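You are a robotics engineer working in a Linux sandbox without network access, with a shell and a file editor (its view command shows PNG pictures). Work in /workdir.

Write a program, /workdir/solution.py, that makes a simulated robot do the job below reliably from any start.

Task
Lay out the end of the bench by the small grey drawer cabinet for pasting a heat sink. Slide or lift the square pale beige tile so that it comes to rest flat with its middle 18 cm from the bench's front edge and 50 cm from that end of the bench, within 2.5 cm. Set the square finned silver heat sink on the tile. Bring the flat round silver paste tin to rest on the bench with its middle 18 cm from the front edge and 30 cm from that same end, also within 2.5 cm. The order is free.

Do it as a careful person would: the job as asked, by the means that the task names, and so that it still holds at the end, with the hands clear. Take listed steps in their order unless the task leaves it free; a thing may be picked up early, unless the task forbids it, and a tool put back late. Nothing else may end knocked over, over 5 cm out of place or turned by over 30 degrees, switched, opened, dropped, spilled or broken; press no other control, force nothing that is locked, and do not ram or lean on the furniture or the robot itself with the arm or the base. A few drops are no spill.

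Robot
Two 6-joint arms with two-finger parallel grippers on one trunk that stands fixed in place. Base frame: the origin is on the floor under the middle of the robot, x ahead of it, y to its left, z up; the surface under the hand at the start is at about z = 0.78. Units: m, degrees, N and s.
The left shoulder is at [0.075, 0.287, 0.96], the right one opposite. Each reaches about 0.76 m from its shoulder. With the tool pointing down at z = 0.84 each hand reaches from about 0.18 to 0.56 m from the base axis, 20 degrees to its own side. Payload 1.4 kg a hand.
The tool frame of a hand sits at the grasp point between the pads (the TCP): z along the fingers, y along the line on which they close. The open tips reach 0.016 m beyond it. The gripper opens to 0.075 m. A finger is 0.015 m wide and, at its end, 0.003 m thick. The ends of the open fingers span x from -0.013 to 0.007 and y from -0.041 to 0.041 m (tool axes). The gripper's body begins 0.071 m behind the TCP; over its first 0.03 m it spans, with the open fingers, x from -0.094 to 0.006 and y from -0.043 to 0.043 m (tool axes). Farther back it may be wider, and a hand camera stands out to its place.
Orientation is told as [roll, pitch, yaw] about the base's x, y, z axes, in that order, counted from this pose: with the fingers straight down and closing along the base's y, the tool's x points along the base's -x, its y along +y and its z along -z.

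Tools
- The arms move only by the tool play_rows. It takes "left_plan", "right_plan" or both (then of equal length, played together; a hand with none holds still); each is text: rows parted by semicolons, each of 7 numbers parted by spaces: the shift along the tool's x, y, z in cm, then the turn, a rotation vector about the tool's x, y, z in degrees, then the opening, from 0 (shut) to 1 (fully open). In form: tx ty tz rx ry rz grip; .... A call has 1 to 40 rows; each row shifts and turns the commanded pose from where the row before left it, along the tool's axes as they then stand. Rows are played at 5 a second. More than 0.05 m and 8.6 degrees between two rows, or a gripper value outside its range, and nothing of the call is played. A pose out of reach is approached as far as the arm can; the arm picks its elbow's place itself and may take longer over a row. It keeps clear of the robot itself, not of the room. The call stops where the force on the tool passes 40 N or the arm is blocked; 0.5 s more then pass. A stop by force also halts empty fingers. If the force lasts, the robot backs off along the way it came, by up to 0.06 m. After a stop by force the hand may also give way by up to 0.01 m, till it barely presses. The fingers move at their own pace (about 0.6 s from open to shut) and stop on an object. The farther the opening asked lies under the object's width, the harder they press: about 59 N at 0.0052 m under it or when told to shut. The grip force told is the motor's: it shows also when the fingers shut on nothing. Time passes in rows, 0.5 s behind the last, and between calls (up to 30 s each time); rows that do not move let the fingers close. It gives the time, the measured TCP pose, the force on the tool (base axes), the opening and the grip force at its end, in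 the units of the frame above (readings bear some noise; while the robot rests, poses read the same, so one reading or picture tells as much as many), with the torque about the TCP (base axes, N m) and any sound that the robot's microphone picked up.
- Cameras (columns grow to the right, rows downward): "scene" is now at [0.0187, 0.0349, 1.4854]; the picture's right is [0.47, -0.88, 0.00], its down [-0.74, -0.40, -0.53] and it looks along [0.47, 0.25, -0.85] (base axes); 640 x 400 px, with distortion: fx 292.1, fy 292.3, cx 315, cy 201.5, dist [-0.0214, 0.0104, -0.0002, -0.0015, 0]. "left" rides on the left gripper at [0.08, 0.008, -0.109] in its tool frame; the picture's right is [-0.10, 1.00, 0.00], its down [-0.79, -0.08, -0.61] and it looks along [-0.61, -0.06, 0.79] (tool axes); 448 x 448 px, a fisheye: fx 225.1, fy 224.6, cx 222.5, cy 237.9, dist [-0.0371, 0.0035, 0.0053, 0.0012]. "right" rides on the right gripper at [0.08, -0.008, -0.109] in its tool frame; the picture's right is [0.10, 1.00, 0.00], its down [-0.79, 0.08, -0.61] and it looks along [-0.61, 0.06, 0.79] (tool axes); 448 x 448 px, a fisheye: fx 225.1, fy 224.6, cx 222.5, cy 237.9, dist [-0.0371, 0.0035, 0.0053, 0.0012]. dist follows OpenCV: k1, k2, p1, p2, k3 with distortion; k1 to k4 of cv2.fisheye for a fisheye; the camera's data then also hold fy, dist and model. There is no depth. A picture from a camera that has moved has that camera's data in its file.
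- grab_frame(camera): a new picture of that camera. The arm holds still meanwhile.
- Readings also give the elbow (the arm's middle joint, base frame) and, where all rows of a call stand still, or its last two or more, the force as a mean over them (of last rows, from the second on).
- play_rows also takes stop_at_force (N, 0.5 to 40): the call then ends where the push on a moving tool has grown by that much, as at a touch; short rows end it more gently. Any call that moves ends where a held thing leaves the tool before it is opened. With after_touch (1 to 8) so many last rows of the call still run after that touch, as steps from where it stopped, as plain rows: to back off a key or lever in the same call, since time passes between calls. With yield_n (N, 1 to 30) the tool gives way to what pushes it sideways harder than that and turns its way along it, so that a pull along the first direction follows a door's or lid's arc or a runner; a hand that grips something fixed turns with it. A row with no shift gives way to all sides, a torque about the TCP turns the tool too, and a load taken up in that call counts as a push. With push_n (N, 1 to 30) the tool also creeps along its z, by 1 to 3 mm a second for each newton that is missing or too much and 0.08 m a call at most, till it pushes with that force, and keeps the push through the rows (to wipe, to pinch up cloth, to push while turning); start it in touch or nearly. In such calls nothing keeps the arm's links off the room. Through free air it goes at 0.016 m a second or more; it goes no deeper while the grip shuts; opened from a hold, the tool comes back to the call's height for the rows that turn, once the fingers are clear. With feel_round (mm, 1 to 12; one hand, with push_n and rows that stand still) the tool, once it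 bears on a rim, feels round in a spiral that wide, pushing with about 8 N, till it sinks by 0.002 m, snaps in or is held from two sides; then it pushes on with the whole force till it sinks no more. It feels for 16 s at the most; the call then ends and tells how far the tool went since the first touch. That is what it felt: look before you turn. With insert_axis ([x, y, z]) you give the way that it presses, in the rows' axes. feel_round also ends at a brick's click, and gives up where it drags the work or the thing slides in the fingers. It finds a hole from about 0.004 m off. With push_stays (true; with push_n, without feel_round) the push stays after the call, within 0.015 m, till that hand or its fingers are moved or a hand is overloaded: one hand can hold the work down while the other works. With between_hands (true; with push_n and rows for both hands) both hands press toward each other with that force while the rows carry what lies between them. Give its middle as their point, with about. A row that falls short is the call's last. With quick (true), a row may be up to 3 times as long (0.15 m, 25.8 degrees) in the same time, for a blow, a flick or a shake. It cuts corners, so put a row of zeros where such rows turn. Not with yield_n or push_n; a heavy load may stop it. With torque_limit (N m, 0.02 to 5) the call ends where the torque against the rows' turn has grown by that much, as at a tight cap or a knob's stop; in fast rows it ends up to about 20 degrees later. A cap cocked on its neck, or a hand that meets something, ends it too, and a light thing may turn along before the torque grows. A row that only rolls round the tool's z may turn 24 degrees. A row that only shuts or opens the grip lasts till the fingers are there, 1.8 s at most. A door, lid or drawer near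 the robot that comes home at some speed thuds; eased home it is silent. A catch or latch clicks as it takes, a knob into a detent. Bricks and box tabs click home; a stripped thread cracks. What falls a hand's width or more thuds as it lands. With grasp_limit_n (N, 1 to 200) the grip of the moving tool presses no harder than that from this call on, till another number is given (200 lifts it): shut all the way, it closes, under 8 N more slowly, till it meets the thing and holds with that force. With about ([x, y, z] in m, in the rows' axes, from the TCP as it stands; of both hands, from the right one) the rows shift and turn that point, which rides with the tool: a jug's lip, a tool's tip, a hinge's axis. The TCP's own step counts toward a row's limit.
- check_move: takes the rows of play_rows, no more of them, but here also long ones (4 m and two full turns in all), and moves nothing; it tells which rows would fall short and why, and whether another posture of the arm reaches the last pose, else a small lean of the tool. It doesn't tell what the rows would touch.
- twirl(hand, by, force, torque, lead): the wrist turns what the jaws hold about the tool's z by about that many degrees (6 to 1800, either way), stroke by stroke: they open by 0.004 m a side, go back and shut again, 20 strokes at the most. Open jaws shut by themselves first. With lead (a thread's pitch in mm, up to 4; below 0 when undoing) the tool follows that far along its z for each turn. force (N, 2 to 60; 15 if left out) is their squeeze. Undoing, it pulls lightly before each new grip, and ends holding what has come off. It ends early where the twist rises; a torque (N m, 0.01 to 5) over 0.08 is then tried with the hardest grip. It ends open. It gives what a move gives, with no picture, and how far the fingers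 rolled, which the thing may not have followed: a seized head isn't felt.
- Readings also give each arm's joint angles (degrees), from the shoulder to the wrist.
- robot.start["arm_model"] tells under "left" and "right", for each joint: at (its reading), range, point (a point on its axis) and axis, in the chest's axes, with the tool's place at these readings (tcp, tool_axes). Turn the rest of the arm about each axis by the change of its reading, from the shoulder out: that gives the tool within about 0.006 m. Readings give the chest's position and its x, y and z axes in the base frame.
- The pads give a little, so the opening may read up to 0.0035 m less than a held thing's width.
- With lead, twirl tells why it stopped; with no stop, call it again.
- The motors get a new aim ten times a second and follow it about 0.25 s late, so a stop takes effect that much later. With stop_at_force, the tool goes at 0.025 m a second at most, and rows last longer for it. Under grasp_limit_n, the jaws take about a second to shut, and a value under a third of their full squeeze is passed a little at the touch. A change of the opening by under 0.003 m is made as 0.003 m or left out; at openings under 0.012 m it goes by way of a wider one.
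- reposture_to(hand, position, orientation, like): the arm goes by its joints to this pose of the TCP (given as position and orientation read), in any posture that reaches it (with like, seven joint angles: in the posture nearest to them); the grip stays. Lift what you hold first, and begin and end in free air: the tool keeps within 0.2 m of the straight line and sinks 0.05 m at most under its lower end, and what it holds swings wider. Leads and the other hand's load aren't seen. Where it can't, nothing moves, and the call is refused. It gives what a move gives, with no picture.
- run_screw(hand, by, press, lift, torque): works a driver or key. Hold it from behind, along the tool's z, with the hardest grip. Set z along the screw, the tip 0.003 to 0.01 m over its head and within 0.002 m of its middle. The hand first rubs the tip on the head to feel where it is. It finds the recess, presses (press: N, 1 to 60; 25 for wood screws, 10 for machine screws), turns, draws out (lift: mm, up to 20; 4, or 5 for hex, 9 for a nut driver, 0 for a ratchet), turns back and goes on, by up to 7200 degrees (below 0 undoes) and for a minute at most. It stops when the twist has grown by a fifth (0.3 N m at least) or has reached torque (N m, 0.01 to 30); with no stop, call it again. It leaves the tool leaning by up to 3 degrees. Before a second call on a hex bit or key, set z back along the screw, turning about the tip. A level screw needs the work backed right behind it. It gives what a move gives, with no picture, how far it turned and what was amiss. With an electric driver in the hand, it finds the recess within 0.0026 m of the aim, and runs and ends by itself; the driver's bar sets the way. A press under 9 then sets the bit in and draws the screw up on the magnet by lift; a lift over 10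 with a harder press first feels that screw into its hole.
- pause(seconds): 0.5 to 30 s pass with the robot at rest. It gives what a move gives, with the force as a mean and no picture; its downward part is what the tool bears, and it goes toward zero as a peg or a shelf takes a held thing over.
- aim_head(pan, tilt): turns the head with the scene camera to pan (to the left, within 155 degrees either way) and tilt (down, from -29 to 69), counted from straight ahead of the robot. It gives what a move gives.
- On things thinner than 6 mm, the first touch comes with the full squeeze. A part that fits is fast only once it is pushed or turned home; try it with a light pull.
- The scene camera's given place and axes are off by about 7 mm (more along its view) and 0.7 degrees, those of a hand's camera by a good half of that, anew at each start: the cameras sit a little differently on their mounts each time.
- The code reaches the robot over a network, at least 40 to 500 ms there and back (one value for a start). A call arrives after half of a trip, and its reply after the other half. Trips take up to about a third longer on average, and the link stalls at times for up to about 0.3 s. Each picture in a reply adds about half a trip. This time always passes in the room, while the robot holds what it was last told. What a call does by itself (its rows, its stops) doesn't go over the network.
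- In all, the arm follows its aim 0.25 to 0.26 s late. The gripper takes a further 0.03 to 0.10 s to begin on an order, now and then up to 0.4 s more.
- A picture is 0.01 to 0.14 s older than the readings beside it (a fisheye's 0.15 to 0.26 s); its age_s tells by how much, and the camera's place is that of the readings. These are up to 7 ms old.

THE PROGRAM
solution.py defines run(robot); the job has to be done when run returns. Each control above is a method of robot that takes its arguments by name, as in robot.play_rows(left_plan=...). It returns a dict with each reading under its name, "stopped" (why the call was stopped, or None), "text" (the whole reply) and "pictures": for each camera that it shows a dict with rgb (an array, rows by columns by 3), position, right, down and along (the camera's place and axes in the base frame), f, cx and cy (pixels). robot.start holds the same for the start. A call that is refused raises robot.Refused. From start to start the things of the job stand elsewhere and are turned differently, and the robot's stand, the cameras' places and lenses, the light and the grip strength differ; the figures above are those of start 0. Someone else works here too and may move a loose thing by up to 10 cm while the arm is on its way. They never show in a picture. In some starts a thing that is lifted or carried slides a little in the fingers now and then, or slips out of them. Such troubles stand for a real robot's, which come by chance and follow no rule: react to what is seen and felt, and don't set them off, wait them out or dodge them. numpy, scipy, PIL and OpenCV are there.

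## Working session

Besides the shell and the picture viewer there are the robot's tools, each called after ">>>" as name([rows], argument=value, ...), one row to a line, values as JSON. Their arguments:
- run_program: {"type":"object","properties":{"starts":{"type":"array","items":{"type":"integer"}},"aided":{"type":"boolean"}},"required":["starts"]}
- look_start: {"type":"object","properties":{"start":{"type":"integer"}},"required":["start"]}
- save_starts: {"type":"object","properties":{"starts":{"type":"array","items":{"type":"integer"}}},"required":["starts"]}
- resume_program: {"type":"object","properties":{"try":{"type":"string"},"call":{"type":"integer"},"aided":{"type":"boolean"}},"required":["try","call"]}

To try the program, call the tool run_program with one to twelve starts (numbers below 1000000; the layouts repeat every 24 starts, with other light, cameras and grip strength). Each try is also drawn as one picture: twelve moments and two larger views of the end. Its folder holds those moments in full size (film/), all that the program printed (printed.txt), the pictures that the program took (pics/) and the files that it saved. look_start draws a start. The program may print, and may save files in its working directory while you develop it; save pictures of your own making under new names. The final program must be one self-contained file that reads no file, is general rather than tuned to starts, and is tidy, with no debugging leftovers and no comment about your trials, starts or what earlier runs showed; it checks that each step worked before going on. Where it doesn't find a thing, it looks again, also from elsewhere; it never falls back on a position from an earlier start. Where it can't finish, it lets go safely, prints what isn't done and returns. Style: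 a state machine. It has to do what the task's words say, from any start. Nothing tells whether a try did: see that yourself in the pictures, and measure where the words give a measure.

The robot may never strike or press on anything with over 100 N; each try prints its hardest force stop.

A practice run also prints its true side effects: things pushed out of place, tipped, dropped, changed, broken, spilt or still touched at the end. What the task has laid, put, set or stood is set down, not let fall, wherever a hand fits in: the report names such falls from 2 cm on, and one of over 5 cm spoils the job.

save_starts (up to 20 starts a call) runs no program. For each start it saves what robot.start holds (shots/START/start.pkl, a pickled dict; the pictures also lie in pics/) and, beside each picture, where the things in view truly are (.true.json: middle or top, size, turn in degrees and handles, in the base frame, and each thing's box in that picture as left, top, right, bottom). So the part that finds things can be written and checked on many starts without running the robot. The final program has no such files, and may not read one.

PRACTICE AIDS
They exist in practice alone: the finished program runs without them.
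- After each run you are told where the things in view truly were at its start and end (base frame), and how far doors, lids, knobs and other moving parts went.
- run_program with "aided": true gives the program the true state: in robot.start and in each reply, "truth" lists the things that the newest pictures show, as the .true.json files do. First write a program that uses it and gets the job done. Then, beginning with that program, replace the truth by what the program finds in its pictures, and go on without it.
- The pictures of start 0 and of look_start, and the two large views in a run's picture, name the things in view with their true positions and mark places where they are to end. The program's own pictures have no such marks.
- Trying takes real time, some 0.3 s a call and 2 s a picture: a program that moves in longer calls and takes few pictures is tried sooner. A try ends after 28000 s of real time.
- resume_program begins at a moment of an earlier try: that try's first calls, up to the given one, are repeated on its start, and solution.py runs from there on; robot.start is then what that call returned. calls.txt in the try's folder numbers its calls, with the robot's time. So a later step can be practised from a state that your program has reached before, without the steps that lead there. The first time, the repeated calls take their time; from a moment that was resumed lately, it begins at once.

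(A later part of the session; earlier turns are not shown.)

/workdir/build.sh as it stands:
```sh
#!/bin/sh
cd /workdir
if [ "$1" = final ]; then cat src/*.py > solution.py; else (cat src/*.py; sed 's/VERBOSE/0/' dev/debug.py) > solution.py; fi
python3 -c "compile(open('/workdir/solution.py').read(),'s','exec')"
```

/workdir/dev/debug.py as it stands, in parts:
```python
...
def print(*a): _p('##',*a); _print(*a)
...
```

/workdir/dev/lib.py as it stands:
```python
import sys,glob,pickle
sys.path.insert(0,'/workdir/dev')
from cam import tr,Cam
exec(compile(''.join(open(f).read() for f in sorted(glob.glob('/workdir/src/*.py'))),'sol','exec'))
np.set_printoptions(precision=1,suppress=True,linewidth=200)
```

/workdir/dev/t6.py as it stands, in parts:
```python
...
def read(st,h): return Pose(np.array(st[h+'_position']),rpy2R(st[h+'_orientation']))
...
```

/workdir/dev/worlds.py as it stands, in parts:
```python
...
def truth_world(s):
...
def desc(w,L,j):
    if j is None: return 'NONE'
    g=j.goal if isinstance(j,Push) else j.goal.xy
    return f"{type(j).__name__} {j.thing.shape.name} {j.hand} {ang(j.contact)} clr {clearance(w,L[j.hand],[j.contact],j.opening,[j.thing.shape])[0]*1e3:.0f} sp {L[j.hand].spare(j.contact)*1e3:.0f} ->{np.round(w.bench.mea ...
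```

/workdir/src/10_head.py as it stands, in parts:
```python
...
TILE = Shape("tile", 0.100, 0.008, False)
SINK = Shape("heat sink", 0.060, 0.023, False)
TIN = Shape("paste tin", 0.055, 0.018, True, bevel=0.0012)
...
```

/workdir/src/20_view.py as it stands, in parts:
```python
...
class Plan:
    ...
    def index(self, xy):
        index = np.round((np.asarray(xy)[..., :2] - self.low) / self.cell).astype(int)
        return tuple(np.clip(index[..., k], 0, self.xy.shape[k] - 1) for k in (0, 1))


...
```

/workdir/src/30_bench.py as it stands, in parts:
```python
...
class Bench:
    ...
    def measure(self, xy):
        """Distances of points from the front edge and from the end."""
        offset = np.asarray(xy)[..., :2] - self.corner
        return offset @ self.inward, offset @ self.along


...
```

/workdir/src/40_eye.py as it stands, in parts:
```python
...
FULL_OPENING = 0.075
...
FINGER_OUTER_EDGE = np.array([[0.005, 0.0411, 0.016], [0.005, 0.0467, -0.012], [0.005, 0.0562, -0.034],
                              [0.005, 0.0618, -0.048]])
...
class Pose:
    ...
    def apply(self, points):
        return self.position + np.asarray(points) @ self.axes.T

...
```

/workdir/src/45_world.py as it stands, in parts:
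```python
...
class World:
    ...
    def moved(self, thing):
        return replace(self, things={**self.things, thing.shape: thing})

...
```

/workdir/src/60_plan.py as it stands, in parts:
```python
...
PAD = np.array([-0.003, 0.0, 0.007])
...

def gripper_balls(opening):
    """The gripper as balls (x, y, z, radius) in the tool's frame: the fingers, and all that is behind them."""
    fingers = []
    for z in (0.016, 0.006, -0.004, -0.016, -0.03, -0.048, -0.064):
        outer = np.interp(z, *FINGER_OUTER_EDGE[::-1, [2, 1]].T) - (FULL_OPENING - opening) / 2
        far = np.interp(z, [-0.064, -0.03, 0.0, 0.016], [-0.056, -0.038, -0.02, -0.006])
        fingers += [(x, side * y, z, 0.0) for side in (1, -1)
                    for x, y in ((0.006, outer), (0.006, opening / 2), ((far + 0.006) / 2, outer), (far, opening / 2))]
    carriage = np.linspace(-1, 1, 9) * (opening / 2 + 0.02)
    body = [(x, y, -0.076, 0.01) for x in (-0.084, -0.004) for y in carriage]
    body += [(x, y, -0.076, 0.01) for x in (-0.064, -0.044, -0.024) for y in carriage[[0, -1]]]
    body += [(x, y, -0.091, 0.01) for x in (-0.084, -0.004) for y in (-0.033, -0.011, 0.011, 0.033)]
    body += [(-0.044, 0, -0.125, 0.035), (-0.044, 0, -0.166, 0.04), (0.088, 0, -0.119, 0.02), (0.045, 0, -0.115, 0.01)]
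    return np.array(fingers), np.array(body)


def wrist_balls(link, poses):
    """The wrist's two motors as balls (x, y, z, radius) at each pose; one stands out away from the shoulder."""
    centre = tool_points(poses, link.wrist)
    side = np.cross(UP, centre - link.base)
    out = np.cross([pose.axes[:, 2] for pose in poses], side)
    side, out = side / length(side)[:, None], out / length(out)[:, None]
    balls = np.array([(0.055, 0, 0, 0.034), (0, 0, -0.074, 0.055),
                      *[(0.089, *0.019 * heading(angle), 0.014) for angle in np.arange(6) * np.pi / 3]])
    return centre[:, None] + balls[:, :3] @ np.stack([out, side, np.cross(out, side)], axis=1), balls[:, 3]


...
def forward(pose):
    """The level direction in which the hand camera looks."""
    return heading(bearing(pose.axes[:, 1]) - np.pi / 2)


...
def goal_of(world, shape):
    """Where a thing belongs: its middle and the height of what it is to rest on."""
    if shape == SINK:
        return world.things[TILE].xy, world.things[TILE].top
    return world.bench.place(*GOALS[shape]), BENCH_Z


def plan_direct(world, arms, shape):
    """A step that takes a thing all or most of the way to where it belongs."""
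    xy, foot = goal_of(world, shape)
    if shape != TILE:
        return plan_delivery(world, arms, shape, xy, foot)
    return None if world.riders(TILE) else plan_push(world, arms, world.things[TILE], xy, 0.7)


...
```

```bash
cd /workdir && cat src/80_job.py; cat dev/debug.py
```

```text
# ---------------------------------------------------------------- the job

AIMED_AT = {TILE: 0.008, SINK: 0.012, TIN: 0.008}
GOOD_ENOUGH = {TILE: 0.014, SINK: 0.018, TIN: 0.016}
HEAD_POSES = ((5, 60), (25, 62), (-12, 55), (8, 46), (5, 68))
LOOKOUTS = (("left", 0.16, 0.10), ("left", 0.12, 0.30), ("right", 0.18, 0.45), ("right", 0.18, 0.65))
GRIP_FORCE = 30
PUSH_OVERRUN = 0.004  # the soft arm gives way under a push
MOST_STEPS = 30
MOST_TROUBLES = 20


class State(Enum):
    SURVEY = "survey"
    SEARCH = "search"
    CHOOSE = "choose"
    APPROACH = "approach"
    PUSH = "push"
    GRASP = "grasp"
    CARRY = "carry"
    SET_DOWN = "set_down"
    WITHDRAW = "withdraw"
    WRAP_UP = "wrap_up"
    FINISHED = "finished"


def level_fix(fitted, pose, thing):
    """Read a fit against a thing as news of the thing's place; of the tool it only tells height and tilt."""
    twist = rotvec(fitted.axes @ pose.axes.T)[2]
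    shift = (pose.position - fitted.position) * [1, 1, 0]
    middle = Pose(at_height(thing.xy, 0.0), np.eye(3)).spun(-twist, fitted.position).shifted(shift)
    return (fitted.spun(-twist, fitted.position).shifted(shift),
            replace(thing, xy=middle.position[:2], yaw=thing.yaw - twist))


class Job:
    """The state machine. Each state is a method that gives the next state, or raises Trouble."""

    def __init__(self, robot):
        self.robot = robot
        self.arms = {hand: Arm(robot, hand) for hand in HANDS}
        self.arm = self.arms["left"]
        self.scene = None
        self.world = None
        self.step = None
        self.held = None
        self.doubts = []
        self.steps = 0
        self.touch_ups = dict.fromkeys(SHAPES, 0)
        self.setbacks = dict.fromkeys(SHAPES, 0)

    def run(self):
        state, troubles = State.SURVEY, 0
        while state != State.FINISHED:
            try:
                state = getattr(self, state.value)()
            except (Trouble, self.robot.Refused) as trouble:
                print(f"Trouble in {state.value}: {trouble}")
                troubles += 1
                if state in (State.APPROACH, State.PUSH, State.GRASP):
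                    self.arm.failures.append(self.step.contact)
                    self.setbacks[self.step.thing.shape] += 1
                state = State.WITHDRAW if troubles < MOST_TROUBLES else State.WRAP_UP

    # ---- finding out how things stand

    def park(self):
        for self.arm in self.arms.values():
            self.arm.park(self.world)

    def survey(self):
        """Map the bench with the head camera, from other angles too if something is missing."""
        self.park()
        best = None
        for pan, tilt in HEAD_POSES:
            self.robot.aim_head(pan=pan, tilt=tilt)
            view = View(self.robot.grab_frame(camera="scene")["pictures"]["scene"])
            world = map_bench(view)
            if world and (best is None or len(world.things) > len(best.things)):
                self.scene, best = view, world
                if len(best.things) == len(SHAPES):
                    break
        self.world = best
        if best is None:
            return State.WRAP_UP
        return State.CHOOSE if len(best.things) == len(SHAPES) else State.SEARCH

    def search(self):
        """Look from above with the hand cameras for what the head camera doesn't show."""
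        bench, things = self.world.bench, self.world.things
        for hand, from_front, from_end in LOOKOUTS:
            self.arm = arm = self.arms[hand]
            lookout = tip_pose(bench.place(from_front, from_end), BENCH_Z + 0.13, tool_axes(0.0, np.radians(25)))
            if arm.spare(lookout) < MIN_SPARE or clearance(self.world, arm, [lookout], FULL_OPENING)[0] < 0.03:
                continue
            arm.come_to(self.world, lookout)
            view = arm.look()
            for shape, thing in things.items():
                pose, borne_out = sight(view, arm.pose, thing, self.world.marks([shape]), 0.05)
                if borne_out:
                    arm.correct(pose)
                    break
            things = {**find_things(mounted(view, arm.pose), bench), **things}
            arm.park(self.world)
            if len(things) == len(SHAPES):
                break
        self.world = World(bench, things, Clutter(self.scene, bench, things))
        return State.CHOOSE

    def miss(self, shape):
        """How far a thing is from where it belongs; infinite if that isn't known."""
        if self.world is None or not {shape, TILE if shape == SINK else shape} <= self.world.things.keys():
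            return np.inf
        return length(self.world.things[shape].xy - goal_of(self.world, shape)[0])

    def allowance(self, shape):
        """How far off a thing may stay: little at first, more after each touch-up or once it bears a load."""
        if self.world.riders(shape):
            return GOOD_ENOUGH[shape]
        return min(AIMED_AT[shape] + 0.003 * self.touch_ups[shape], GOOD_ENOUGH[shape])

    def choose(self):
        found = [shape for shape in SHAPES if shape in self.world.things]
        misplaced = [shape for shape in found if self.miss(shape) > self.allowance(shape)]
        misplaced.sort(key=lambda shape: self.setbacks[shape] // 4)
        if not misplaced or self.steps >= MOST_STEPS:
            return State.WRAP_UP
        self.steps += 1
        near = [shape for shape in misplaced if self.miss(shape) < GOOD_ENOUGH[shape]]
        self.step = next(filter(None, plans(self.world, self.arms, misplaced)), None)
        for shape in near:
            self.touch_ups[shape] += self.step is None or self.step.thing.shape == shape
        if self.step is None:
            return State.CHOOSE if near else State.WRAP_UP
        self.arm = self.arms[self.step.hand]
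        return State.APPROACH

    def is_new_doubt(self, thing):
        """Note that a thing seems to have been moved; False if the head camera has since found it unmoved."""
        if any(old.shape == thing.shape and length(old.xy - thing.xy) < 0.005 for old in self.doubts):
            return False
        self.doubts.append(thing)
        return True

    # ---- getting to a thing

    def look_at(self, thing):
        """A picture of the hand camera, without what rests on the thing."""
        riders = [self.arm.pose.local(rider.block()) for rider in self.world.riders(thing.shape)]
        return self.arm.look().without(*riders, margin=6)

    def approach(self):
        """Bring the fingers down beside the thing, correcting the arm's pose by its camera on the way.

        A thing on the bright tile stands out badly, so the tile is sighted in its stead.
        """
        arm, step = self.arm, self.step
        thing = step.thing if step.thing.foot == BENCH_Z else self.world.things[TILE]
        arm.come_to(self.world, step.far)
        pose, borne_out = sight(self.look_at(thing), arm.pose, thing, self.world.marks([thing.shape]), 0.05)
        if pose is None:
            raise Trouble(f"the {thing.shape.name} isn't where it was")
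        if not borne_out and self.is_new_doubt(thing):
            raise Trouble(f"the {thing.shape.name} seems to have been moved")
        arm.correct(pose)
        if min(arm.spare(step.hover), arm.spare(step.contact)) < 0.6 * MIN_SPARE:
            raise Trouble("this way is out of reach")
        arm.grip = step.opening / FULL_OPENING
        arm.reach(step.hover, 0.003, step=0.012)
        for _ in range(3):
            pose = sight_again(self.look_at(thing), arm.pose, thing)
            if pose is not None:
                arm.correct(pose)
            elif self.is_new_doubt(thing):
                raise Trouble(f"the {thing.shape.name} seems to have been moved")
            if arm.miss(step.hover) < 0.004:
                break
            arm.reach(step.hover)
        arm.move(step.contact)
        if arm.miss(step.contact) > 0.007:
            raise Trouble("the fingers met something on the way down")
        return State.PUSH if isinstance(step, Push) else State.GRASP

    # ---- sliding

    def track(self, thing, window):
        """Where the thing is now, by the hand camera."""
        arm = self.arm
        fitted = sight_thing(arm.look(), arm.pose, thing, window)
        if fitted is None:
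            raise Trouble(f"lost sight of the {thing.shape.name}")
        pose, thing = level_fix(fitted, arm.pose, thing)
        arm.correct(pose)
        self.world = self.world.moved(thing)
        return thing

    def reseat(self, contact):
        """Lift fingers that have ridden up on the thing, and put them behind it again."""
        arm, sag_in_push = self.arm, self.arm.sag
        if arm.spare(contact.shifted(UP * 0.01)) < 0.5 * MIN_SPARE:
            raise Trouble("the fingers have ridden up")
        arm.relax()
        arm.move(arm.pose.shifted(UP * 0.005), contact.shifted(UP * 0.01))
        arm.move(contact)
        arm.sag = sag_in_push

    def push(self):
        """Push in short strides, steering by where the thing is seen after each."""
        arm, step = self.arm, self.step
        thing = self.track(step.thing, 0.02)
        way = (step.goal - step.thing.xy) / length(step.goal - step.thing.xy)
        aside, aim = np.array([-way[1], way[0]]), step.goal + PUSH_OVERRUN * way
        axes, stuck = step.contact.axes, 0.0
        while (left := (aim - thing.xy) @ way) > 0.003:
            stride = min(left, 0.025)
            steer = np.clip((aim - thing.xy) @ aside / max(left - 0.02, stride), -0.3, 0.3)
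            start = arm.pose.apply(FINGERTIP)[:2]
            end = start + stride * (way + steer * aside)
            if left > 0.05:
                axes = straightened(self.world, arm, step, end, axes)
            arm.move(tip_pose(end, BENCH_Z + PUSH_HEIGHT, axes, step.opening))
            moved = self.track(replace(thing, xy=thing.xy + arm.pose.apply(FINGERTIP)[:2] - start), 0.025)
            stuck = stuck + stride if (moved.xy - thing.xy) @ way < 0.2 * stride else 0
            thing = moved
            if stuck > 0.04:
                raise Trouble(f"the {thing.shape.name} doesn't follow the fingers")
            if arm.pose.apply(FINGERTIP)[2] > thing.top - 0.0015 and (aim - thing.xy) @ way > 0.003:
                self.reseat(push_start(thing, way, axes, step.opening))
        arm.relax()
        arm.move(arm.pose.shifted(at_height(-0.008 * way, 0.002)))
        return State.WITHDRAW

    # ---- lifting

    def holds(self, shape):
        return abs(self.arm.opening - shape.width + 0.001) < 0.004

    def grasp(self):
        arm, step = self.arm, self.step
        arm.set_opening(0.0, grasp_limit_n=GRIP_FORCE)
        arm.play([arm.command] * 3)
        if not self.holds(step.thing.shape):
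            raise Trouble(f"the fingers didn't close on the {step.thing.shape.name}")
        across = arm.pose.axes[:2, 1]
        middle = step.thing.xy + across * ((arm.pose.position[:2] - step.thing.xy) @ across)
        self.held = arm.pose, replace(step.thing, xy=middle, yaw=step.route[0].yaw)
        return State.CARRY

    def bear_to(self, station):
        self.arm.reach(carried(*self.held, station), 0.004, step=0.012)
        if not self.holds(station.shape):
            raise Trouble(f"the {station.shape.name} has slipped")

    def line_up(self, station):
        """Check the hold and correct the loaded hand by the tile, from afar in height only; False if it isn't seen."""
        arm, tile, (grasp, thing) = self.arm, self.world.things[TILE], self.held
        view = arm.look()
        if thing.foot == BENCH_Z and has_slid(view, grasp, thing):
            raise Trouble(f"the {thing.shape.name} has slid in the fingers")
        pose = sight_thing(view.without(grasp.local(thing.block()), margin=6), arm.pose, tile, 0.04, tilt=0.012)
        if pose is None:
            return False
        arm.correct(pose if tile.gap(station.xy) < 0 else level_fix(pose, arm.pose, tile)[0])
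        self.bear_to(station)
        return True

    def carry(self):
        """Carry the thing low over the bench; if it is to go on the tile and the tile has gone, take it back."""
        step, lined_up = self.step, True
        for station in step.route:
            self.bear_to(station)
            if step.goal.foot > BENCH_Z and length(station.xy - step.goal.xy) < 0.14:
                lined_up = self.line_up(station)
        if not lined_up and self.is_new_doubt(self.world.things[TILE]):
            print("The tile seems to have been moved")
            step.route, step.goal = step.route[::-1], self.held[1]
            return State.CARRY
        return State.SET_DOWN

    def lower(self, pose):
        """Take the held thing down to pose, and on till it is borne."""
        arm = self.arm
        for depth in np.arange(0.004, 0.05, 0.005):
            arm.move(pose.shifted(-UP * depth), step=0.004, learn=False)
            if arm.pose.position[2] > pose.position[2] - depth + 0.004:
                break

    def set_down(self):
        self.lower(carried(*self.held, self.step.goal))
        self.held = None
        self.world = self.world.moved(self.step.goal)
        return State.WITHDRAW

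    # ---- letting go

    def withdraw(self):
        """Set down what is still held, let go, and lift the fingers clear."""
        arm, held, self.held = self.arm, self.held, None
        if held and self.holds(held[1].shape):
            self.lower(arm.pose)
        arm.relax()
        if arm.grip == 0:
            arm.set_opening(FULL_OPENING)
        rise = BENCH_Z + 0.05 - arm.pose.apply(FINGERTIP)[2]
        if rise > 0:
            arm.move(arm.pose.shifted(UP * rise))
        return State.SURVEY

    def wrap_up(self):
        try:
            if not self.arm.parked:
                self.withdraw()
            self.park()
        except Trouble as trouble:
            print(f"Not done: the hands aren't parked ({trouble})")
        for shape in SHAPES:
            if self.miss(shape) == np.inf:
                print(f"Not done: the {shape.name} or its place wasn't found")
            elif self.miss(shape) > GOOD_ENOUGH[shape]:
                print(f"Not done: the {shape.name} is {100 * self.miss(shape):.1f} cm from its place")
        return State.FINISHED


def run(robot):
    Job(robot).run()


# ======== development only
import pickle, traceback, time as _time
_N={'tile':'ceramic tile','sink':'spare heat sink','tin':'thermal paste tin'}
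_LOG=[]; _VERB=VERBOSE
def _f(v,k=1e3): return '['+' '.join('%.1f'%(x*k) for x in v)+']'
def _ang(p):
    e=Rotation.from_matrix(p.axes@TOOL_DOWN).as_euler('yxz',degrees=True); return 'yaw %.0f tilt %.0f lean %.0f'%(e[2],-e[0],e[1])
_OUT=[]
def _p(*a): _OUT.append(' '.join(str(x) for x in a))
_print=print
def print(*a): _p('##',*a); _print(*a)
class _Proxy:
    def __init__(s,r): s._r=r; s.start=r.start; s.Refused=r.Refused; s.job=None; s.n=0; s.t=0
    def __getattr__(s,name):
        fn=getattr(s._r,name)
        def call(**kw):
            res=fn(**kw); s.n+=1
            if name=='grab_frame':
                j=s.job; cam=kw['camera']; rec=dict(n=s.n,cam=cam,pic=res['pictures'][cam],truth=res.get('truth'))
                if cam in HANDS:
                    a=j.arms[cam]; rec.update(read=(a.read.position,a.read.axes),pose=(a.pose.position,a.pose.axes),opening=a.opening,seat=(a.eye.seat,a.eye.certainty))
                    if j.held: rec['held']=((j.held[0].position,j.held[0].axes),(j.held[1].shape.name,j.held[1].xy,j.held[1].yaw,j.held[1].foot))
                    if j.world: rec['bench']=(j.world.bench.corner,j.world.bench.inward,j.world.bench.along,j.world.bench.cabinet); rec['things']={t.shape.name:(t.xy,t.yaw,t.foot) for t in j.world.things.values()}
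                _LOG.append(rec)
                T={t['name']:t for t in res.get('truth') or []}
                _p('   pic',len(_LOG)-1,cam,'call',s.n,' '.join('%s %s y%.0f t%.0f'%(k,_f(T[n]['centre']),T[n]['yaw'],T[n]['tilt']) for k,n in _N.items() if n in T))
            elif name=='check_move': _p('   check',res['text'][-200:].replace('\n',' '))
            elif 'out of reach' in res.get('text',''): _p('   SHORT',[l for l in res['text'].splitlines() if 'out of reach' in l])
            elif res.get('stopped'): _p('   STOPPED',res['text'].splitlines()[-2:])
            if 'time' in res: s.t=res['time']; s.last=res
            return res
        return call
def _wrap(cls,name,after=None,before=None):
    fn=getattr(cls,name)
    def w(self,*a,**k):
        b=before(self,*a,**k) if before else None
        r=fn(self,*a,**k)
        if after: after(self,r,b,*a,**k)
        return r
    setattr(cls,name,w)
def _mv(self,r,b,*poses,**k):
    g=poses[-1]; _p('  move',self.hand,'t %.1f'%self.robot.t,'to',_f(g.position),'err',_f(self.pose.position-g.position),_f(rotvec(self.pose.axes@g.axes.T),57.3),'tipz %.1f'%((self.pose.apply(FINGERTIP)[2]-BENCH_Z)*1e3),'sag',_f(self.sag,57.3),'op %.1f'%(self.opening*1e3),'sp %.0f'%(self.link.spare(self.read)*1e3),'F',self.robot.last[self.hand+'_wrist_force'])
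_wrap(Arm,'move',_mv)
_wrap(Arm,'correct',lambda s,r,b,p:_p('  correct by',_f(p.position-b.position),_f(rotvec(p.axes@b.axes.T),57.3),'shift',_f(s.shift),_f(s.twist,57.3),'tipz %.1f'%((s.pose.apply(FINGERTIP)[2]-BENCH_Z)*1e3)),lambda s,p:s.pose)
def _ch(self,r,b):
    j=self.step; w=self.world
    if w: _p('  world',_f(w.bench.corner),'ang %.1f'%np.degrees(bearing(w.bench.inward)),_f(w.bench.cabinet),' '.join('%s %s uw%s y%.0f f%.0f m%.2f'%(t.shape.name,_f(t.xy),_f(w.bench.measure(t.xy)),np.degrees(t.yaw),(t.foot-BENCH_Z)*1e3,t.match) for t in w.things.values()))
    if r==State.APPROACH:
        g=j.goal if isinstance(j,Push) else j.goal.xy
        _p('  plan',type(j).__name__,j.thing.shape.name,j.hand,_ang(j.contact),'->',_f(g),_f(w.bench.measure(g)))
_wrap(Job,'choose',_ch)
for _s in State:
    if hasattr(Job,_s.value): _wrap(Job,_s.value,None,lambda self,_s=_s:_p(_s.value.upper(),'t',getattr(self.robot,'t',0),'call',self.robot.n))
def run(robot):
    for h in HANDS:
        if h not in robot.start['pictures']: robot.start['pictures'][h]=robot.grab_frame(camera=h)['pictures'][h]
    p=_Proxy(robot); job=Job(p); p.job=job
    try: job.run()
    except Exception: _p(traceback.format_exc()); _print(traceback.format_exc()[-600:])
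    finally:
        try:
            T={}
            for r in _LOG:
                for t in r['truth'] or []: T[t['name']]=t
            if T:
                b=T['repair bench']['centre']; c={k:np.array(T[n]['centre']) for k,n in _N.items()}; uw=lambda p:np.array([p[0]-b[0]+.644,b[1]+1.37-p[1]])
                _print('RESULT tile %.0f tin %.0f sink %.0f z%.0f steps %d'%(length(uw(c['tile'])-[.18,.5])*1e3,length(uw(c['tin'])-[.18,.3])*1e3,length((c['sink']-c['tile'])[:2])*1e3,c['sink'][2]*1e3,job.steps))
        except Exception as e: _print('no result',e)
        open('debug.txt','w').write('\n'.join(_OUT)+'\n')
        st={k:v for k,v in robot.start.items()}
        pickle.dump((st,_LOG),open('log.pkl','wb'))
```

```bash
cd /workdir && ls -lt v | head -8 && cat dev/t18.py && cat dev/worlds.py && cat dev/simarm.py && cat dev/t36.py
```

```text
total 10812
-rw-r--r-- 1 agent agent 1099613 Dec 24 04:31 a.png
-rw-r--r-- 1 agent agent  152574 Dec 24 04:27 tin.pkl
-rw-r--r-- 1 agent agent  110046 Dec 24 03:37 lineup.pkl
-rw-r--r-- 1 agent agent 1422746 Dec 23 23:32 b.png
-rw-r--r-- 1 agent agent 2058645 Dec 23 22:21 m3.png
-rw-r--r-- 1 agent agent 2031069 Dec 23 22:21 m2.png
-rw-r--r-- 1 agent agent 2120990 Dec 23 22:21 m1.png
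from worlds import *
import time, multiprocessing as mp
def perturb(w,rng,sh):
    for _ in range(100):
        t=w.things[sh]; n=replace(t,xy=t.xy+rng.uniform(.04,.1)*heading(rng.uniform(0,7)),yaw=t.yaw+rng.normal(0,.3))
        pts=at_height(np.vstack([n.outline()[0],n.corners()]),BENCH_Z+.002)
        if w.gap(pts,[sh]).min()>.004 and min(m.min() for m in w.bench.measure(pts))>0.003: return w.moved(n)
    return w
def sim(k):
    s=k%24; w,L=truth_world(s); rng=np.random.default_rng(k); seq=[]; t0=time.time()
    when=-1 if k<24 else (0 if k%5 else 1); sh=SHAPES[rng.integers(3)] if when==0 else TILE
    for n in range(10):
        if n==when: w=perturb(w,rng,sh); seq.append('(%s>%s)'%(sh.name[-4:],np.round(w.bench.measure(w.things[sh].xy),2).tolist()))
        mis=[x for x in SHAPES if length(w.things[x].xy-goal_of(w,x)[0])>.01]
        if not mis: return k,True,seq,time.time()-t0
        j=next(filter(None,plans(w,L,mis)),None)
        if j is None: seq.append('STUCK '+str({x.name[-4:]:np.round(w.bench.measure(t.xy),3).tolist() for x,t in w.things.items()})); break
        g=replace(j.thing,xy=j.goal) if isinstance(j,Push) else j.goal
        e=Rotation.from_matrix(j.contact.axes@TOOL_DOWN).as_euler('yxz',degrees=True)
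        at=length(g.xy-goal_of(w,g.shape)[0])<.01
        seq.append('%s:%s%s t%.0f%s%s'%(type(j).__name__[0],j.thing.shape.name[-4:],j.hand[0].upper(),-e[0],'' if isinstance(j,Push) else ' h%.0f'%((j.route[0].foot-j.thing.foot)*1e3),'' if at else str(np.round(w.bench.measure(g.xy),2).tolist())))
        w=w.moved(g)
    return k,False,seq,time.time()-t0
if __name__=='__main__':
    a,b=int(sys.argv[1]),int(sys.argv[2]); mn=int(sys.argv[3]) if len(sys.argv)>3 else 0
    with mp.Pool() as p: R=p.map(sim,range(a,b),1)
    for k,ok,seq,t in R:
        if not ok or len(seq)>=mn: print(k,'' if ok else 'FAIL',' '.join(seq),'%.0fs'%t)
    print(sum(r[1] for r in R),'of',len(R))
from lib import *
import json,types
def truth_world(s):
    T={}
    for c in ['scene','left','right']:
        for t in json.load(open(f'/workdir/shots/{s}/pics/000_{c}.true.json'))['things']: T[t['name']]=t
    T=tr({'truth':list(T.values())}); st=pickle.load(open(f'/workdir/shots/{s}/start.pkl','rb'))
    fx=T['bench']['centre'][0]-0.644; ey=T['bench']['centre'][1]+1.37
    bench=Bench(np.array([fx,ey]),np.array([1.,0]),np.array([0,-1.]),(0.313,0.165))
    c0,low,dist=pickle.load(open('/workdir/dev/clutter.pkl','rb'))
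    cl=Clutter.__new__(Clutter); lo=low-c0+bench.corner; cl.plan=Plan(lo,lo+(np.array(dist.shape)-0.5)*0.004,0.004); cl.distance=dist
    th={sh:Thing(sh,np.array(T[n]['centre'][:2]),np.radians(T[n]['yaw'])) for n,sh in (('tile',TILE),('sink',SINK),('tin',TIN))}
    return World(bench,th,cl),{h:Arm(types.SimpleNamespace(start=st,check_move=lambda **k:{'text':''},Refused=KeyError),h) for h in HANDS}
def ang(p):
    e=Rotation.from_matrix(p.axes@TOOL_DOWN).as_euler('yxz',degrees=True); return 'yaw %.0f tilt %.0f lean %.0f'%(e[2],-e[0],e[1])
def desc(w,L,j):
    if j is None: return 'NONE'
    g=j.goal if isinstance(j,Push) else j.goal.xy
    return f"{type(j).__name__} {j.thing.shape.name} {j.hand} {ang(j.contact)} clr {clearance(w,L[j.hand],[j.contact],j.opening,[j.thing.shape])[0]*1e3:.0f} sp {L[j.hand].spare(j.contact)*1e3:.0f} ->{np.round(w.bench.measure(g),2).tolist()}"+('' if isinstance(j,Push) else f" h{(j.route[0].foot-j.thing.foot)*1e3:.0f}")
from lib import *
class Sim:
    Refused=KeyError
    def __init__(s,st,rng,hand):
        s.start=st; s.rng=rng; s.L=Linkage(st,hand); s.h=np.radians([0.24,0.68,0.5,0.4,0.35,0.32])*rng.uniform(0.8,1.25,6); s.b=np.radians(rng.normal(size=6)*[0.06,0.15,0.2,0.1,0.1,0.08]); s.hand=hand
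        s.C=read_pose(st,hand); s.M=s.L.angles(s.C); s.n=0
    def play_rows(s,**kw):
        s.n+=1
        for row in kw[s.hand+'_plan'].split(';'):
            v=np.array(row.split(),float)
            s.C=Pose(s.C.apply(v[:3]/100),s.C.axes@turn(np.radians(v[3:6])))
            if np.abs(v[:6]).max()>0:
                c=s.L.angles(Pose(s.C.position+s.rng.normal(size=3)*0.00055,turn(s.rng.normal(size=3)*0.002)@s.C.axes))
                s.M=np.clip(s.M,c+s.b-s.h,c+s.b+s.h)
        p=s.L.pose(s.M)
        return {s.hand+'_position':p.position,s.hand+'_orientation':Rotation.from_matrix(p.axes@TOOL_DOWN).as_euler('xyz',degrees=True),s.hand+'_opening':0.075,'stopped':None}
st,_=pickle.load(open('/workdir/runs/009_start27/log.pkl','rb'))
def test(ArmC,N=60):
  for h,p,yaw,tilt in (('right',(0.323,0.108,0.80),113,11),('right',(0.436,-0.21,0.80),-74,8),('left',(0.5,0.2,0.80),0,40)):
    E=[];n=[]
    for k in range(N):
        rng=np.random.default_rng(k); s=Sim(st,rng,h); a=ArmC(s,h); a.park(None)
        c=Pose(np.array(p),tool_axes(np.radians(yaw),np.radians(tilt))); hov=c.shifted(UP*0.02); far=hov.shifted(at_height(-0.05*forward(c),0.035))
        a.follow(a.way_home(None,far)[::-1]); a.shift+=rng.normal(size=3)*0.004; n0=s.n
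        a.reach(hov,0.003,step=0.012); e0=a.pose.position-hov.position; a.shift+=rng.normal(size=3)*0.0015
        if a.miss(hov)>0.003: a.reach(hov,0.003)
        e1=a.pose.position-hov.position
        a.move(c); E.append([*e0,*e1,*(a.pose.position-c.position)]); n.append(s.n-n0)
    E=np.array(E)*1e3; print(h,'rms',np.sqrt((E**2).mean(0)),'max',np.abs(E).max(0),'calls',np.mean(n))
if __name__=='__main__': test(Arm)
from lib import *
from scipy.optimize import least_squares
S=pickle.load(open(sorted(glob.glob('/workdir/runs/*_start8/shots.pkl'))[-1],'rb')); ims=[]
for k in (3,1):
    p,pos,ax=S[k]; v=View(p); pose=Pose(pos,ax); sg=1 if k==3 else -1
    # rectify onto the finger's mid plane
    xs=np.arange(0.03,-0.13,-0.0002); zs=np.arange(0.04,-0.11,-0.0002)
    X,Z=np.meshgrid(xs,zs); Y=sg*np.interp(Z,[-.048,.016],[.06,.041])
    px=v.project(pose.apply(np.stack([X,Y,Z],-1))).astype(np.float32)
    im=cv2.remap((255*(v.rgb/255.)**.5).astype(np.uint8)[...,::-1].copy(),px[...,0],px[...,1],cv2.INTER_CUBIC)
    for x in range(30,-130,-10):
        c=int((30-x)*5); cv2.line(im,(c,0),(c,749),(0,0,255) if x==0 else (255,150,0),1); cv2.putText(im,str(x),(c+2,12),0,.4,(0,255,255),1)
    for z in range(40,-110,-10):
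        r=int((40-z)*5); cv2.line(im,(0,r),(799,r),(0,0,255) if z==0 else (255,150,0),1); cv2.putText(im,str(z),(2,r-2),0,.4,(0,255,255),1)
    ims.append(im)
cv2.imwrite('/workdir/v/a.png',np.hstack(ims))
```

View /workdir/v/a.png

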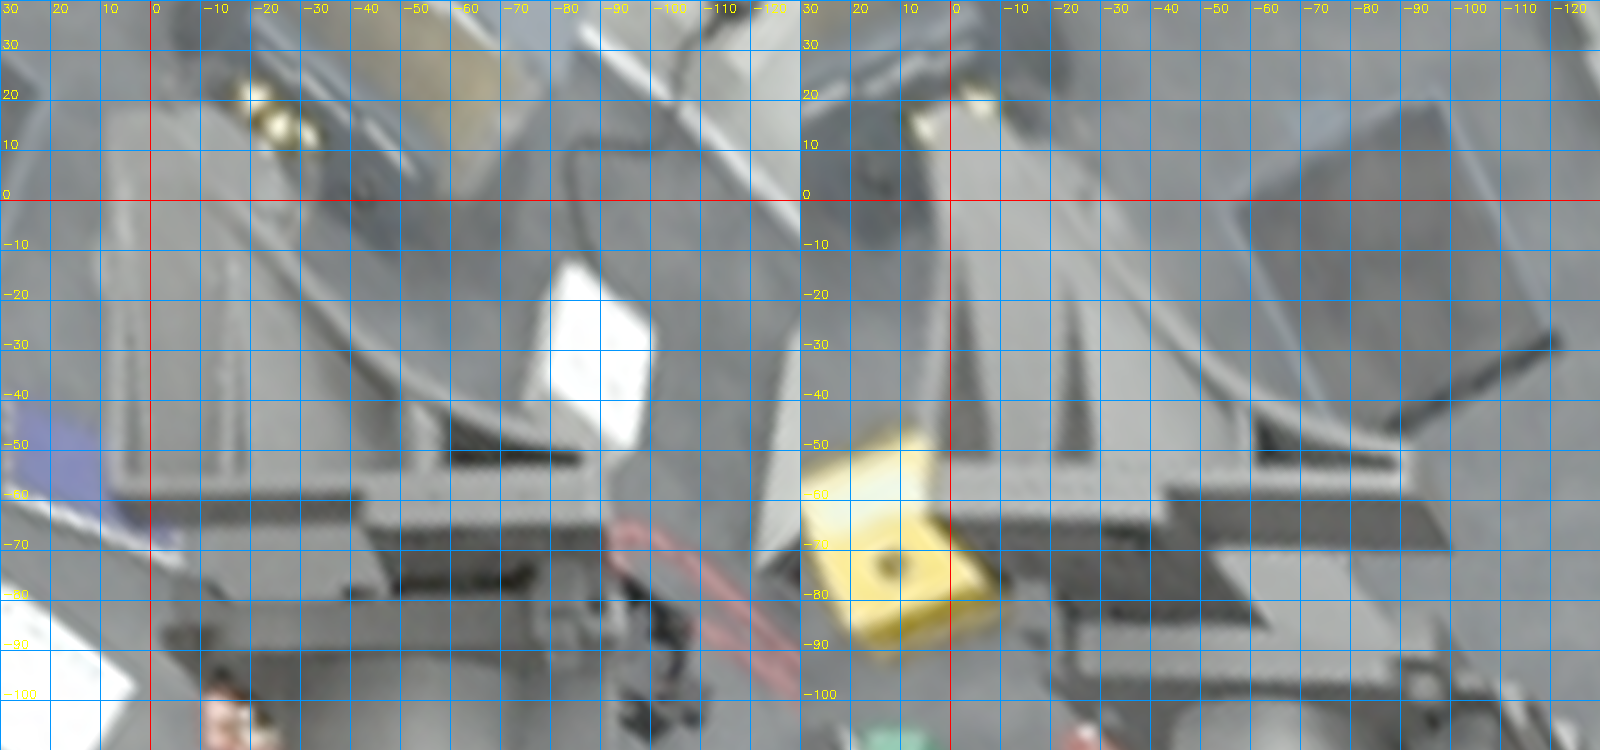

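```bash
cd /workdir && cp -r src /workdir/src_bak_026 && cat dev/lib.py && python3 - <<'E'
import re
p='src/60_plan.py'; s=open(p).read()
old=s[s.index('def gripper_balls'):s.index('def wrist_balls')]
new='''def gripper_balls(opening):
    """The gripper as balls (x, y, z, radius) in the tool's frame: the fingers, and all that is behind them."""
    fingers = []
    for z, far in ((0.016, -0.007), (0.006, -0.015), (-0.004, -0.023), (-0.016, -0.033), (-0.029, -0.045),
                   (-0.04, -0.06), (-0.046, -0.076), (-0.049, -0.094), (-0.064, -0.094)):
        outer = np.interp(z, *FINGER_OUTER_EDGE[::-1, [2, 1]].T) - (FULL_OPENING - opening) / 2
        fingers += [(x, side * y, z, 0.0) for x in np.linspace(0.006, far, 2 + int(-far / 0.02))
                    for y in (opening / 2, outer) for side in (1, -1)]
    body = [(x, y, z, 0.01) for x in (-0.084, -0.004) for y in np.linspace(-0.033, 0.033, 5) for z in (-0.076, -0.091)]
    body += [(-0.044, 0, -0.125, 0.035), (-0.044, 0, -0.166, 0.04), (0.088, 0, -0.119, 0.02), (0.045, 0, -0.115, 0.01)]
    return np.array(fingers), np.array(body)


'''
s=s.replace(old,new); open(p,'w').write(s)
E
./build.sh && cd dev && nproc && time python3 t18.py 0 24
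```

```text
import sys,glob,pickle
sys.path.insert(0,'/workdir/dev')
from cam import tr,Cam
exec(compile(''.join(open(f).read() for f in sorted(glob.glob('/workdir/src/*.py'))),'sol','exec'))
np.set_printoptions(precision=1,suppress=True,linewidth=200)
2
0  P:tileR t32 C:sinkL t44 h13 C: tinL t48 h13 2s
1  P:tileR t8 C:sinkR t35 h13 C: tinL t20 h13 2s
2  P:tileR t24 C:sinkL t44 h13 C: tinL t30 h13 1s
3  P:tileR t8 C:sinkL t35 h13 C: tinL t10 h13 1s
4  P:tileR t24 C:sinkL t44 h13 C: tinL t20 h13 1s
5  P:tileR t16 C:sinkL t44 h13 C: tinL t20 h13 1s
6  P:tileR t-0 C:sinkL t44 h28 C: tinL t30 h13 1s
7  P:tileR t24 C:sinkL t44 h28 C: tinL t30 h13 1s
8  P:tileR t8 C:sinkL t44 h13[0.08, 0.32] C:sinkR t20 h28 C: tinL t40 h13 3s
9  P:tileR t8 C:sinkL t44 h13 C: tinL t48 h13 2s
10  P:tileR t32 C:sinkL t44 h13 C: tinL t30 h13 1s
11  P:tileR t8 C:sinkL t44 h13 C: tinL t44 h13 1s
12  P:tileR t8 C:sinkR t40 h13 C: tinL t20 h13 1s
13  P:tileR t24 C:sinkL t44 h13 C: tinL t30 h13 1s
14  P:tileR t16 C:sinkL t44 h28 C: tinL t30 h13 1s
15  P:tileR t8 C:sinkL t44 h13 C: tinL t20 h13 1s
16  P:tileR t16 C:sinkL t44 h13 C: tinL t44 h13 1s
17  P:tileR t40[0.13, 0.47] P:tileR t24 C:sinkL t44 h13[0.08, 0.32] C:sinkR t20 h28 C: tinL t44 h13 3s
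18  P:tileR t-0 C:sinkL t48 h13 C: tinL t40 h13 1s
19  P:tileR t32 C:sinkL t44 h13 C: tinL t20 h13 1s
20  P:tileR t-0 C:sinkL t44 h13 C: tinL t30 h13 1s
21  P:tileR t32 C:sinkL t44 h13 C: tinL t44 h13 1s
22  P:tileR t24 C:sinkL t44 h13 C: tinL t20 h13 1s
23  P:tileR t24 C:sinkL t44 h13 C: tinL t44 h13 1s
24 of 24
real	0m18.258s
user	0m35.436s
sys	0m0.545s
```

```bash
cd /workdir/dev && cat > t37.py <<'E'
from worlds import *
import multiprocessing as mp
def one(s):
    w,L=truth_world(s); out=[]
    w=w.moved(replace(w.things[TILE],xy=goal_of(w,TILE)[0]))
    for sh in (SINK,TIN):
        t=w.things[sh]; j=plan_direct(w,L,sh)
        if j is None: out.append('%s %s NONE'%(sh.name[-4:],np.round(np.array(w.bench.measure(t.xy))*1e3))); continue
        off=(t.xy-j.contact.apply(PAD)[:2]); f=forward(j.contact)
        out.append('%s uw%s y%.0f %s short %.0f aside %.0f'%(sh.name[-4:],np.round(np.array(w.bench.measure(t.xy))*1e3),np.degrees(t.yaw),desc(w,L,j)[-62:].split('->')[0].split(sh.name[-4:])[-1],off@f*1e3,np.cross(np.r_[f,0],np.r_[off,0])[2]*1e3))
        w=w.moved(replace(t,xy=goal_of(w,sh)[0],foot=goal_of(w,sh)[1]))
    return '%2d front %.0f end %.0f | '%(s,*w.bench.corner*1e3)+' | '.join(out)
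if __name__=='__main__':
    with mp.Pool() as p: print('\n'.join(p.map(one,range(24))))
E
python3 t37.py
```

```text
 0 front 290 end 310 | sink uw[237. 117.] y118 ink left yaw 28 tilt 44 lean 0 clr 24 sp 113  short 0 aside 0 |  tin uw[332. 199.] y130 tin left yaw 50 tilt 48 lean -8 clr 15 sp 22  short 9 aside -6
 1 front 240 end 310 | sink uw[175. 169.] y122 ink right yaw 32 tilt 35 lean 0 clr 41 sp 67  short -0 aside -0 |  tin uw[235. 264.] y-55 tin left yaw -90 tilt 20 lean 0 clr 48 sp 65  short 0 aside 0
 2 front 290 end 360 | sink uw[250. 166.] y-116 nk left yaw -26 tilt 44 lean 0 clr 20 sp 120  short 9 aside -0 |  tin uw[285. 259.] y-106 tin left yaw -40 tilt 30 lean 0 clr 22 sp 62  short 0 aside 0
 3 front 240 end 360 | sink uw[199.  56.] y-25 nk left yaw -25 tilt 35 lean -0 clr 42 sp 89  short 0 aside 0 |  tin uw[214. 183.] y-54 in left yaw -100 tilt 10 lean 0 clr 23 sp 74  short 0 aside 0
 4 front 290 end 360 | sink uw[266.  83.] y91  left yaw 1 tilt 44 lean 0 clr 19 sp 126  short -0 aside 0 |  tin uw[228. 230.] y-142 tin left yaw -80 tilt 20 lean 0 clr 27 sp 62  short -0 aside 0
 5 front 240 end 360 | sink uw[253.  79.] y-70  left yaw 20 tilt 44 lean 0 clr 22 sp 93  short 9 aside 0 |  tin uw[235. 194.] y19 tin left yaw 20 tilt 20 lean 0 clr 25 sp 114  short -0 aside 0
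 6 front 240 end 310 | sink uw[261. 103.] y-98  left yaw -8 tilt 44 lean 0 clr 25 sp 95  short 9 aside -0 |  tin uw[302. 280.] y9 tin left yaw -50 tilt 30 lean 0 clr 26 sp 60  short 0 aside 0
 7 front 240 end 310 | sink uw[245. 114.] y-25 ink left yaw -25 tilt 44 lean 0 clr 25 sp 90  short 9 aside -0 |  tin uw[292. 267.] y78 tin left yaw -40 tilt 30 lean 0 clr 28 sp 79  short 0 aside 0
 8 front 340 end 310 | sink uw[258.  35.] y-84 ink left yaw 6 tilt 44 lean 0 clr 22 sp 136  short 0 aside 0 |  tin uw[261. 254.] y154 tin left yaw -40 tilt 40 lean 0 clr 34 sp 62  short 0 aside 0
 9 front 290 end 310 | sink uw[230.  63.] y145 nk left yaw -35 tilt 44 lean 0 clr 25 sp 117  short 0 aside 0 |  tin uw[316. 222.] y-18 tin left yaw 40 tilt 48 lean -8 clr 20 sp 49  short 3 aside -6
10 front 290 end 310 | sink uw[235.  94.] y-174  left yaw 6 tilt 44 lean 0 clr 25 sp 115  short 0 aside 0 |  tin uw[255. 284.] y-176 tin left yaw -40 tilt 30 lean 0 clr 50 sp 60  short 0 aside 0
11 front 290 end 360 | sink uw[175.  41.] y-110 ink left yaw -20 tilt 44 lean 0 clr 25 sp 83  short 0 aside 0 |  tin uw[268. 111.] y160 tin left yaw -0 tilt 44 lean 0 clr 18 sp 128  short 0 aside 0
12 front 240 end 310 | sink uw[189. 182.] y8  right yaw 8 tilt 40 lean 0 clr 36 sp 61  short 0 aside 0 |  tin uw[245. 287.] y65 tin left yaw -60 tilt 20 lean 0 clr 50 sp 62  short 0 aside 0
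13 front 290 end 310 | sink uw[218.  52.] y166 nk left yaw -14 tilt 44 lean 0 clr 25 sp 101  short 0 aside 0 |  tin uw[221. 155.] y70 in left yaw -20 tilt 30 lean 0 clr 23 sp 144  short -0 aside -0
14 front 240 end 310 | sink uw[203. 101.] y-86  left yaw 4 tilt 44 lean 0 clr 25 sp 75  short -0 aside 0 |  tin uw[268. 283.] y106 tin left yaw -80 tilt 30 lean 0 clr 25 sp 61  short 0 aside 0
15 front 290 end 360 | sink uw[226.  96.] y34 ink left yaw 34 tilt 44 lean 0 clr 25 sp 115  short 0 aside 0 |  tin uw[182. 199.] y77 in left yaw -100 tilt 20 lean 0 clr 28 sp 69  short -0 aside 0
16 front 290 end 310 | sink uw[267. 152.] y-12 nk left yaw -12 tilt 44 lean 0 clr 25 sp 127  short 18 aside 0 |  tin uw[291. 238.] y82  left yaw 20 tilt 44 lean 0 clr 19 sp 65  short 0 aside -0
17 front 340 end 310 | sink uw[251.  39.] y-160 nk left yaw 20 tilt 44 lean 0 clr 24 sp 138  short 9 aside -0 |  tin uw[290. 199.] y-170  left yaw 30 tilt 44 lean 0 clr 19 sp 24  short 0 aside 0
18 front 290 end 310 | sink uw[270.  37.] y112 ink left yaw 22 tilt 48 lean 0 clr 14 sp 120  short 18 aside 0 |  tin uw[254. 151.] y-162 tin left yaw -0 tilt 40 lean 0 clr 25 sp 143  short 0 aside 0
19 front 290 end 310 | sink uw[269.  95.] y96  left yaw 6 tilt 44 lean 0 clr 20 sp 130  short 9 aside 0 |  tin uw[234. 236.] y106 tin left yaw -30 tilt 20 lean 0 clr 34 sp 58  short 0 aside 0
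20 front 290 end 360 | sink uw[218.  37.] y-180  left yaw -0 tilt 44 lean 0 clr 25 sp 99  short 0 aside 0 |  tin uw[240. 146.] y-179 tin left yaw -0 tilt 30 lean 0 clr 22 sp 138  short 0 aside 0
21 front 290 end 310 | sink uw[181.  45.] y95  left yaw 5 tilt 44 lean 0 clr 25 sp 81  short 0 aside 0 |  tin uw[292. 198.] y155  left yaw 40 tilt 44 lean 0 clr 25 sp 42  short 0 aside 0
22 front 290 end 360 | sink uw[241.  69.] y116 nk left yaw 26 tilt 44 lean -0 clr 21 sp 121  short 0 aside 0 |  tin uw[202. 177.] y116 in left yaw -50 tilt 20 lean 0 clr 22 sp 113  short -0 aside -0
23 front 290 end 310 | sink uw[194.  62.] y90  left yaw -0 tilt 44 lean 0 clr 25 sp 88  short 0 aside 0 |  tin uw[283. 215.] y34  left yaw 30 tilt 44 lean 0 clr 25 sp 63  short 0 aside 0
```

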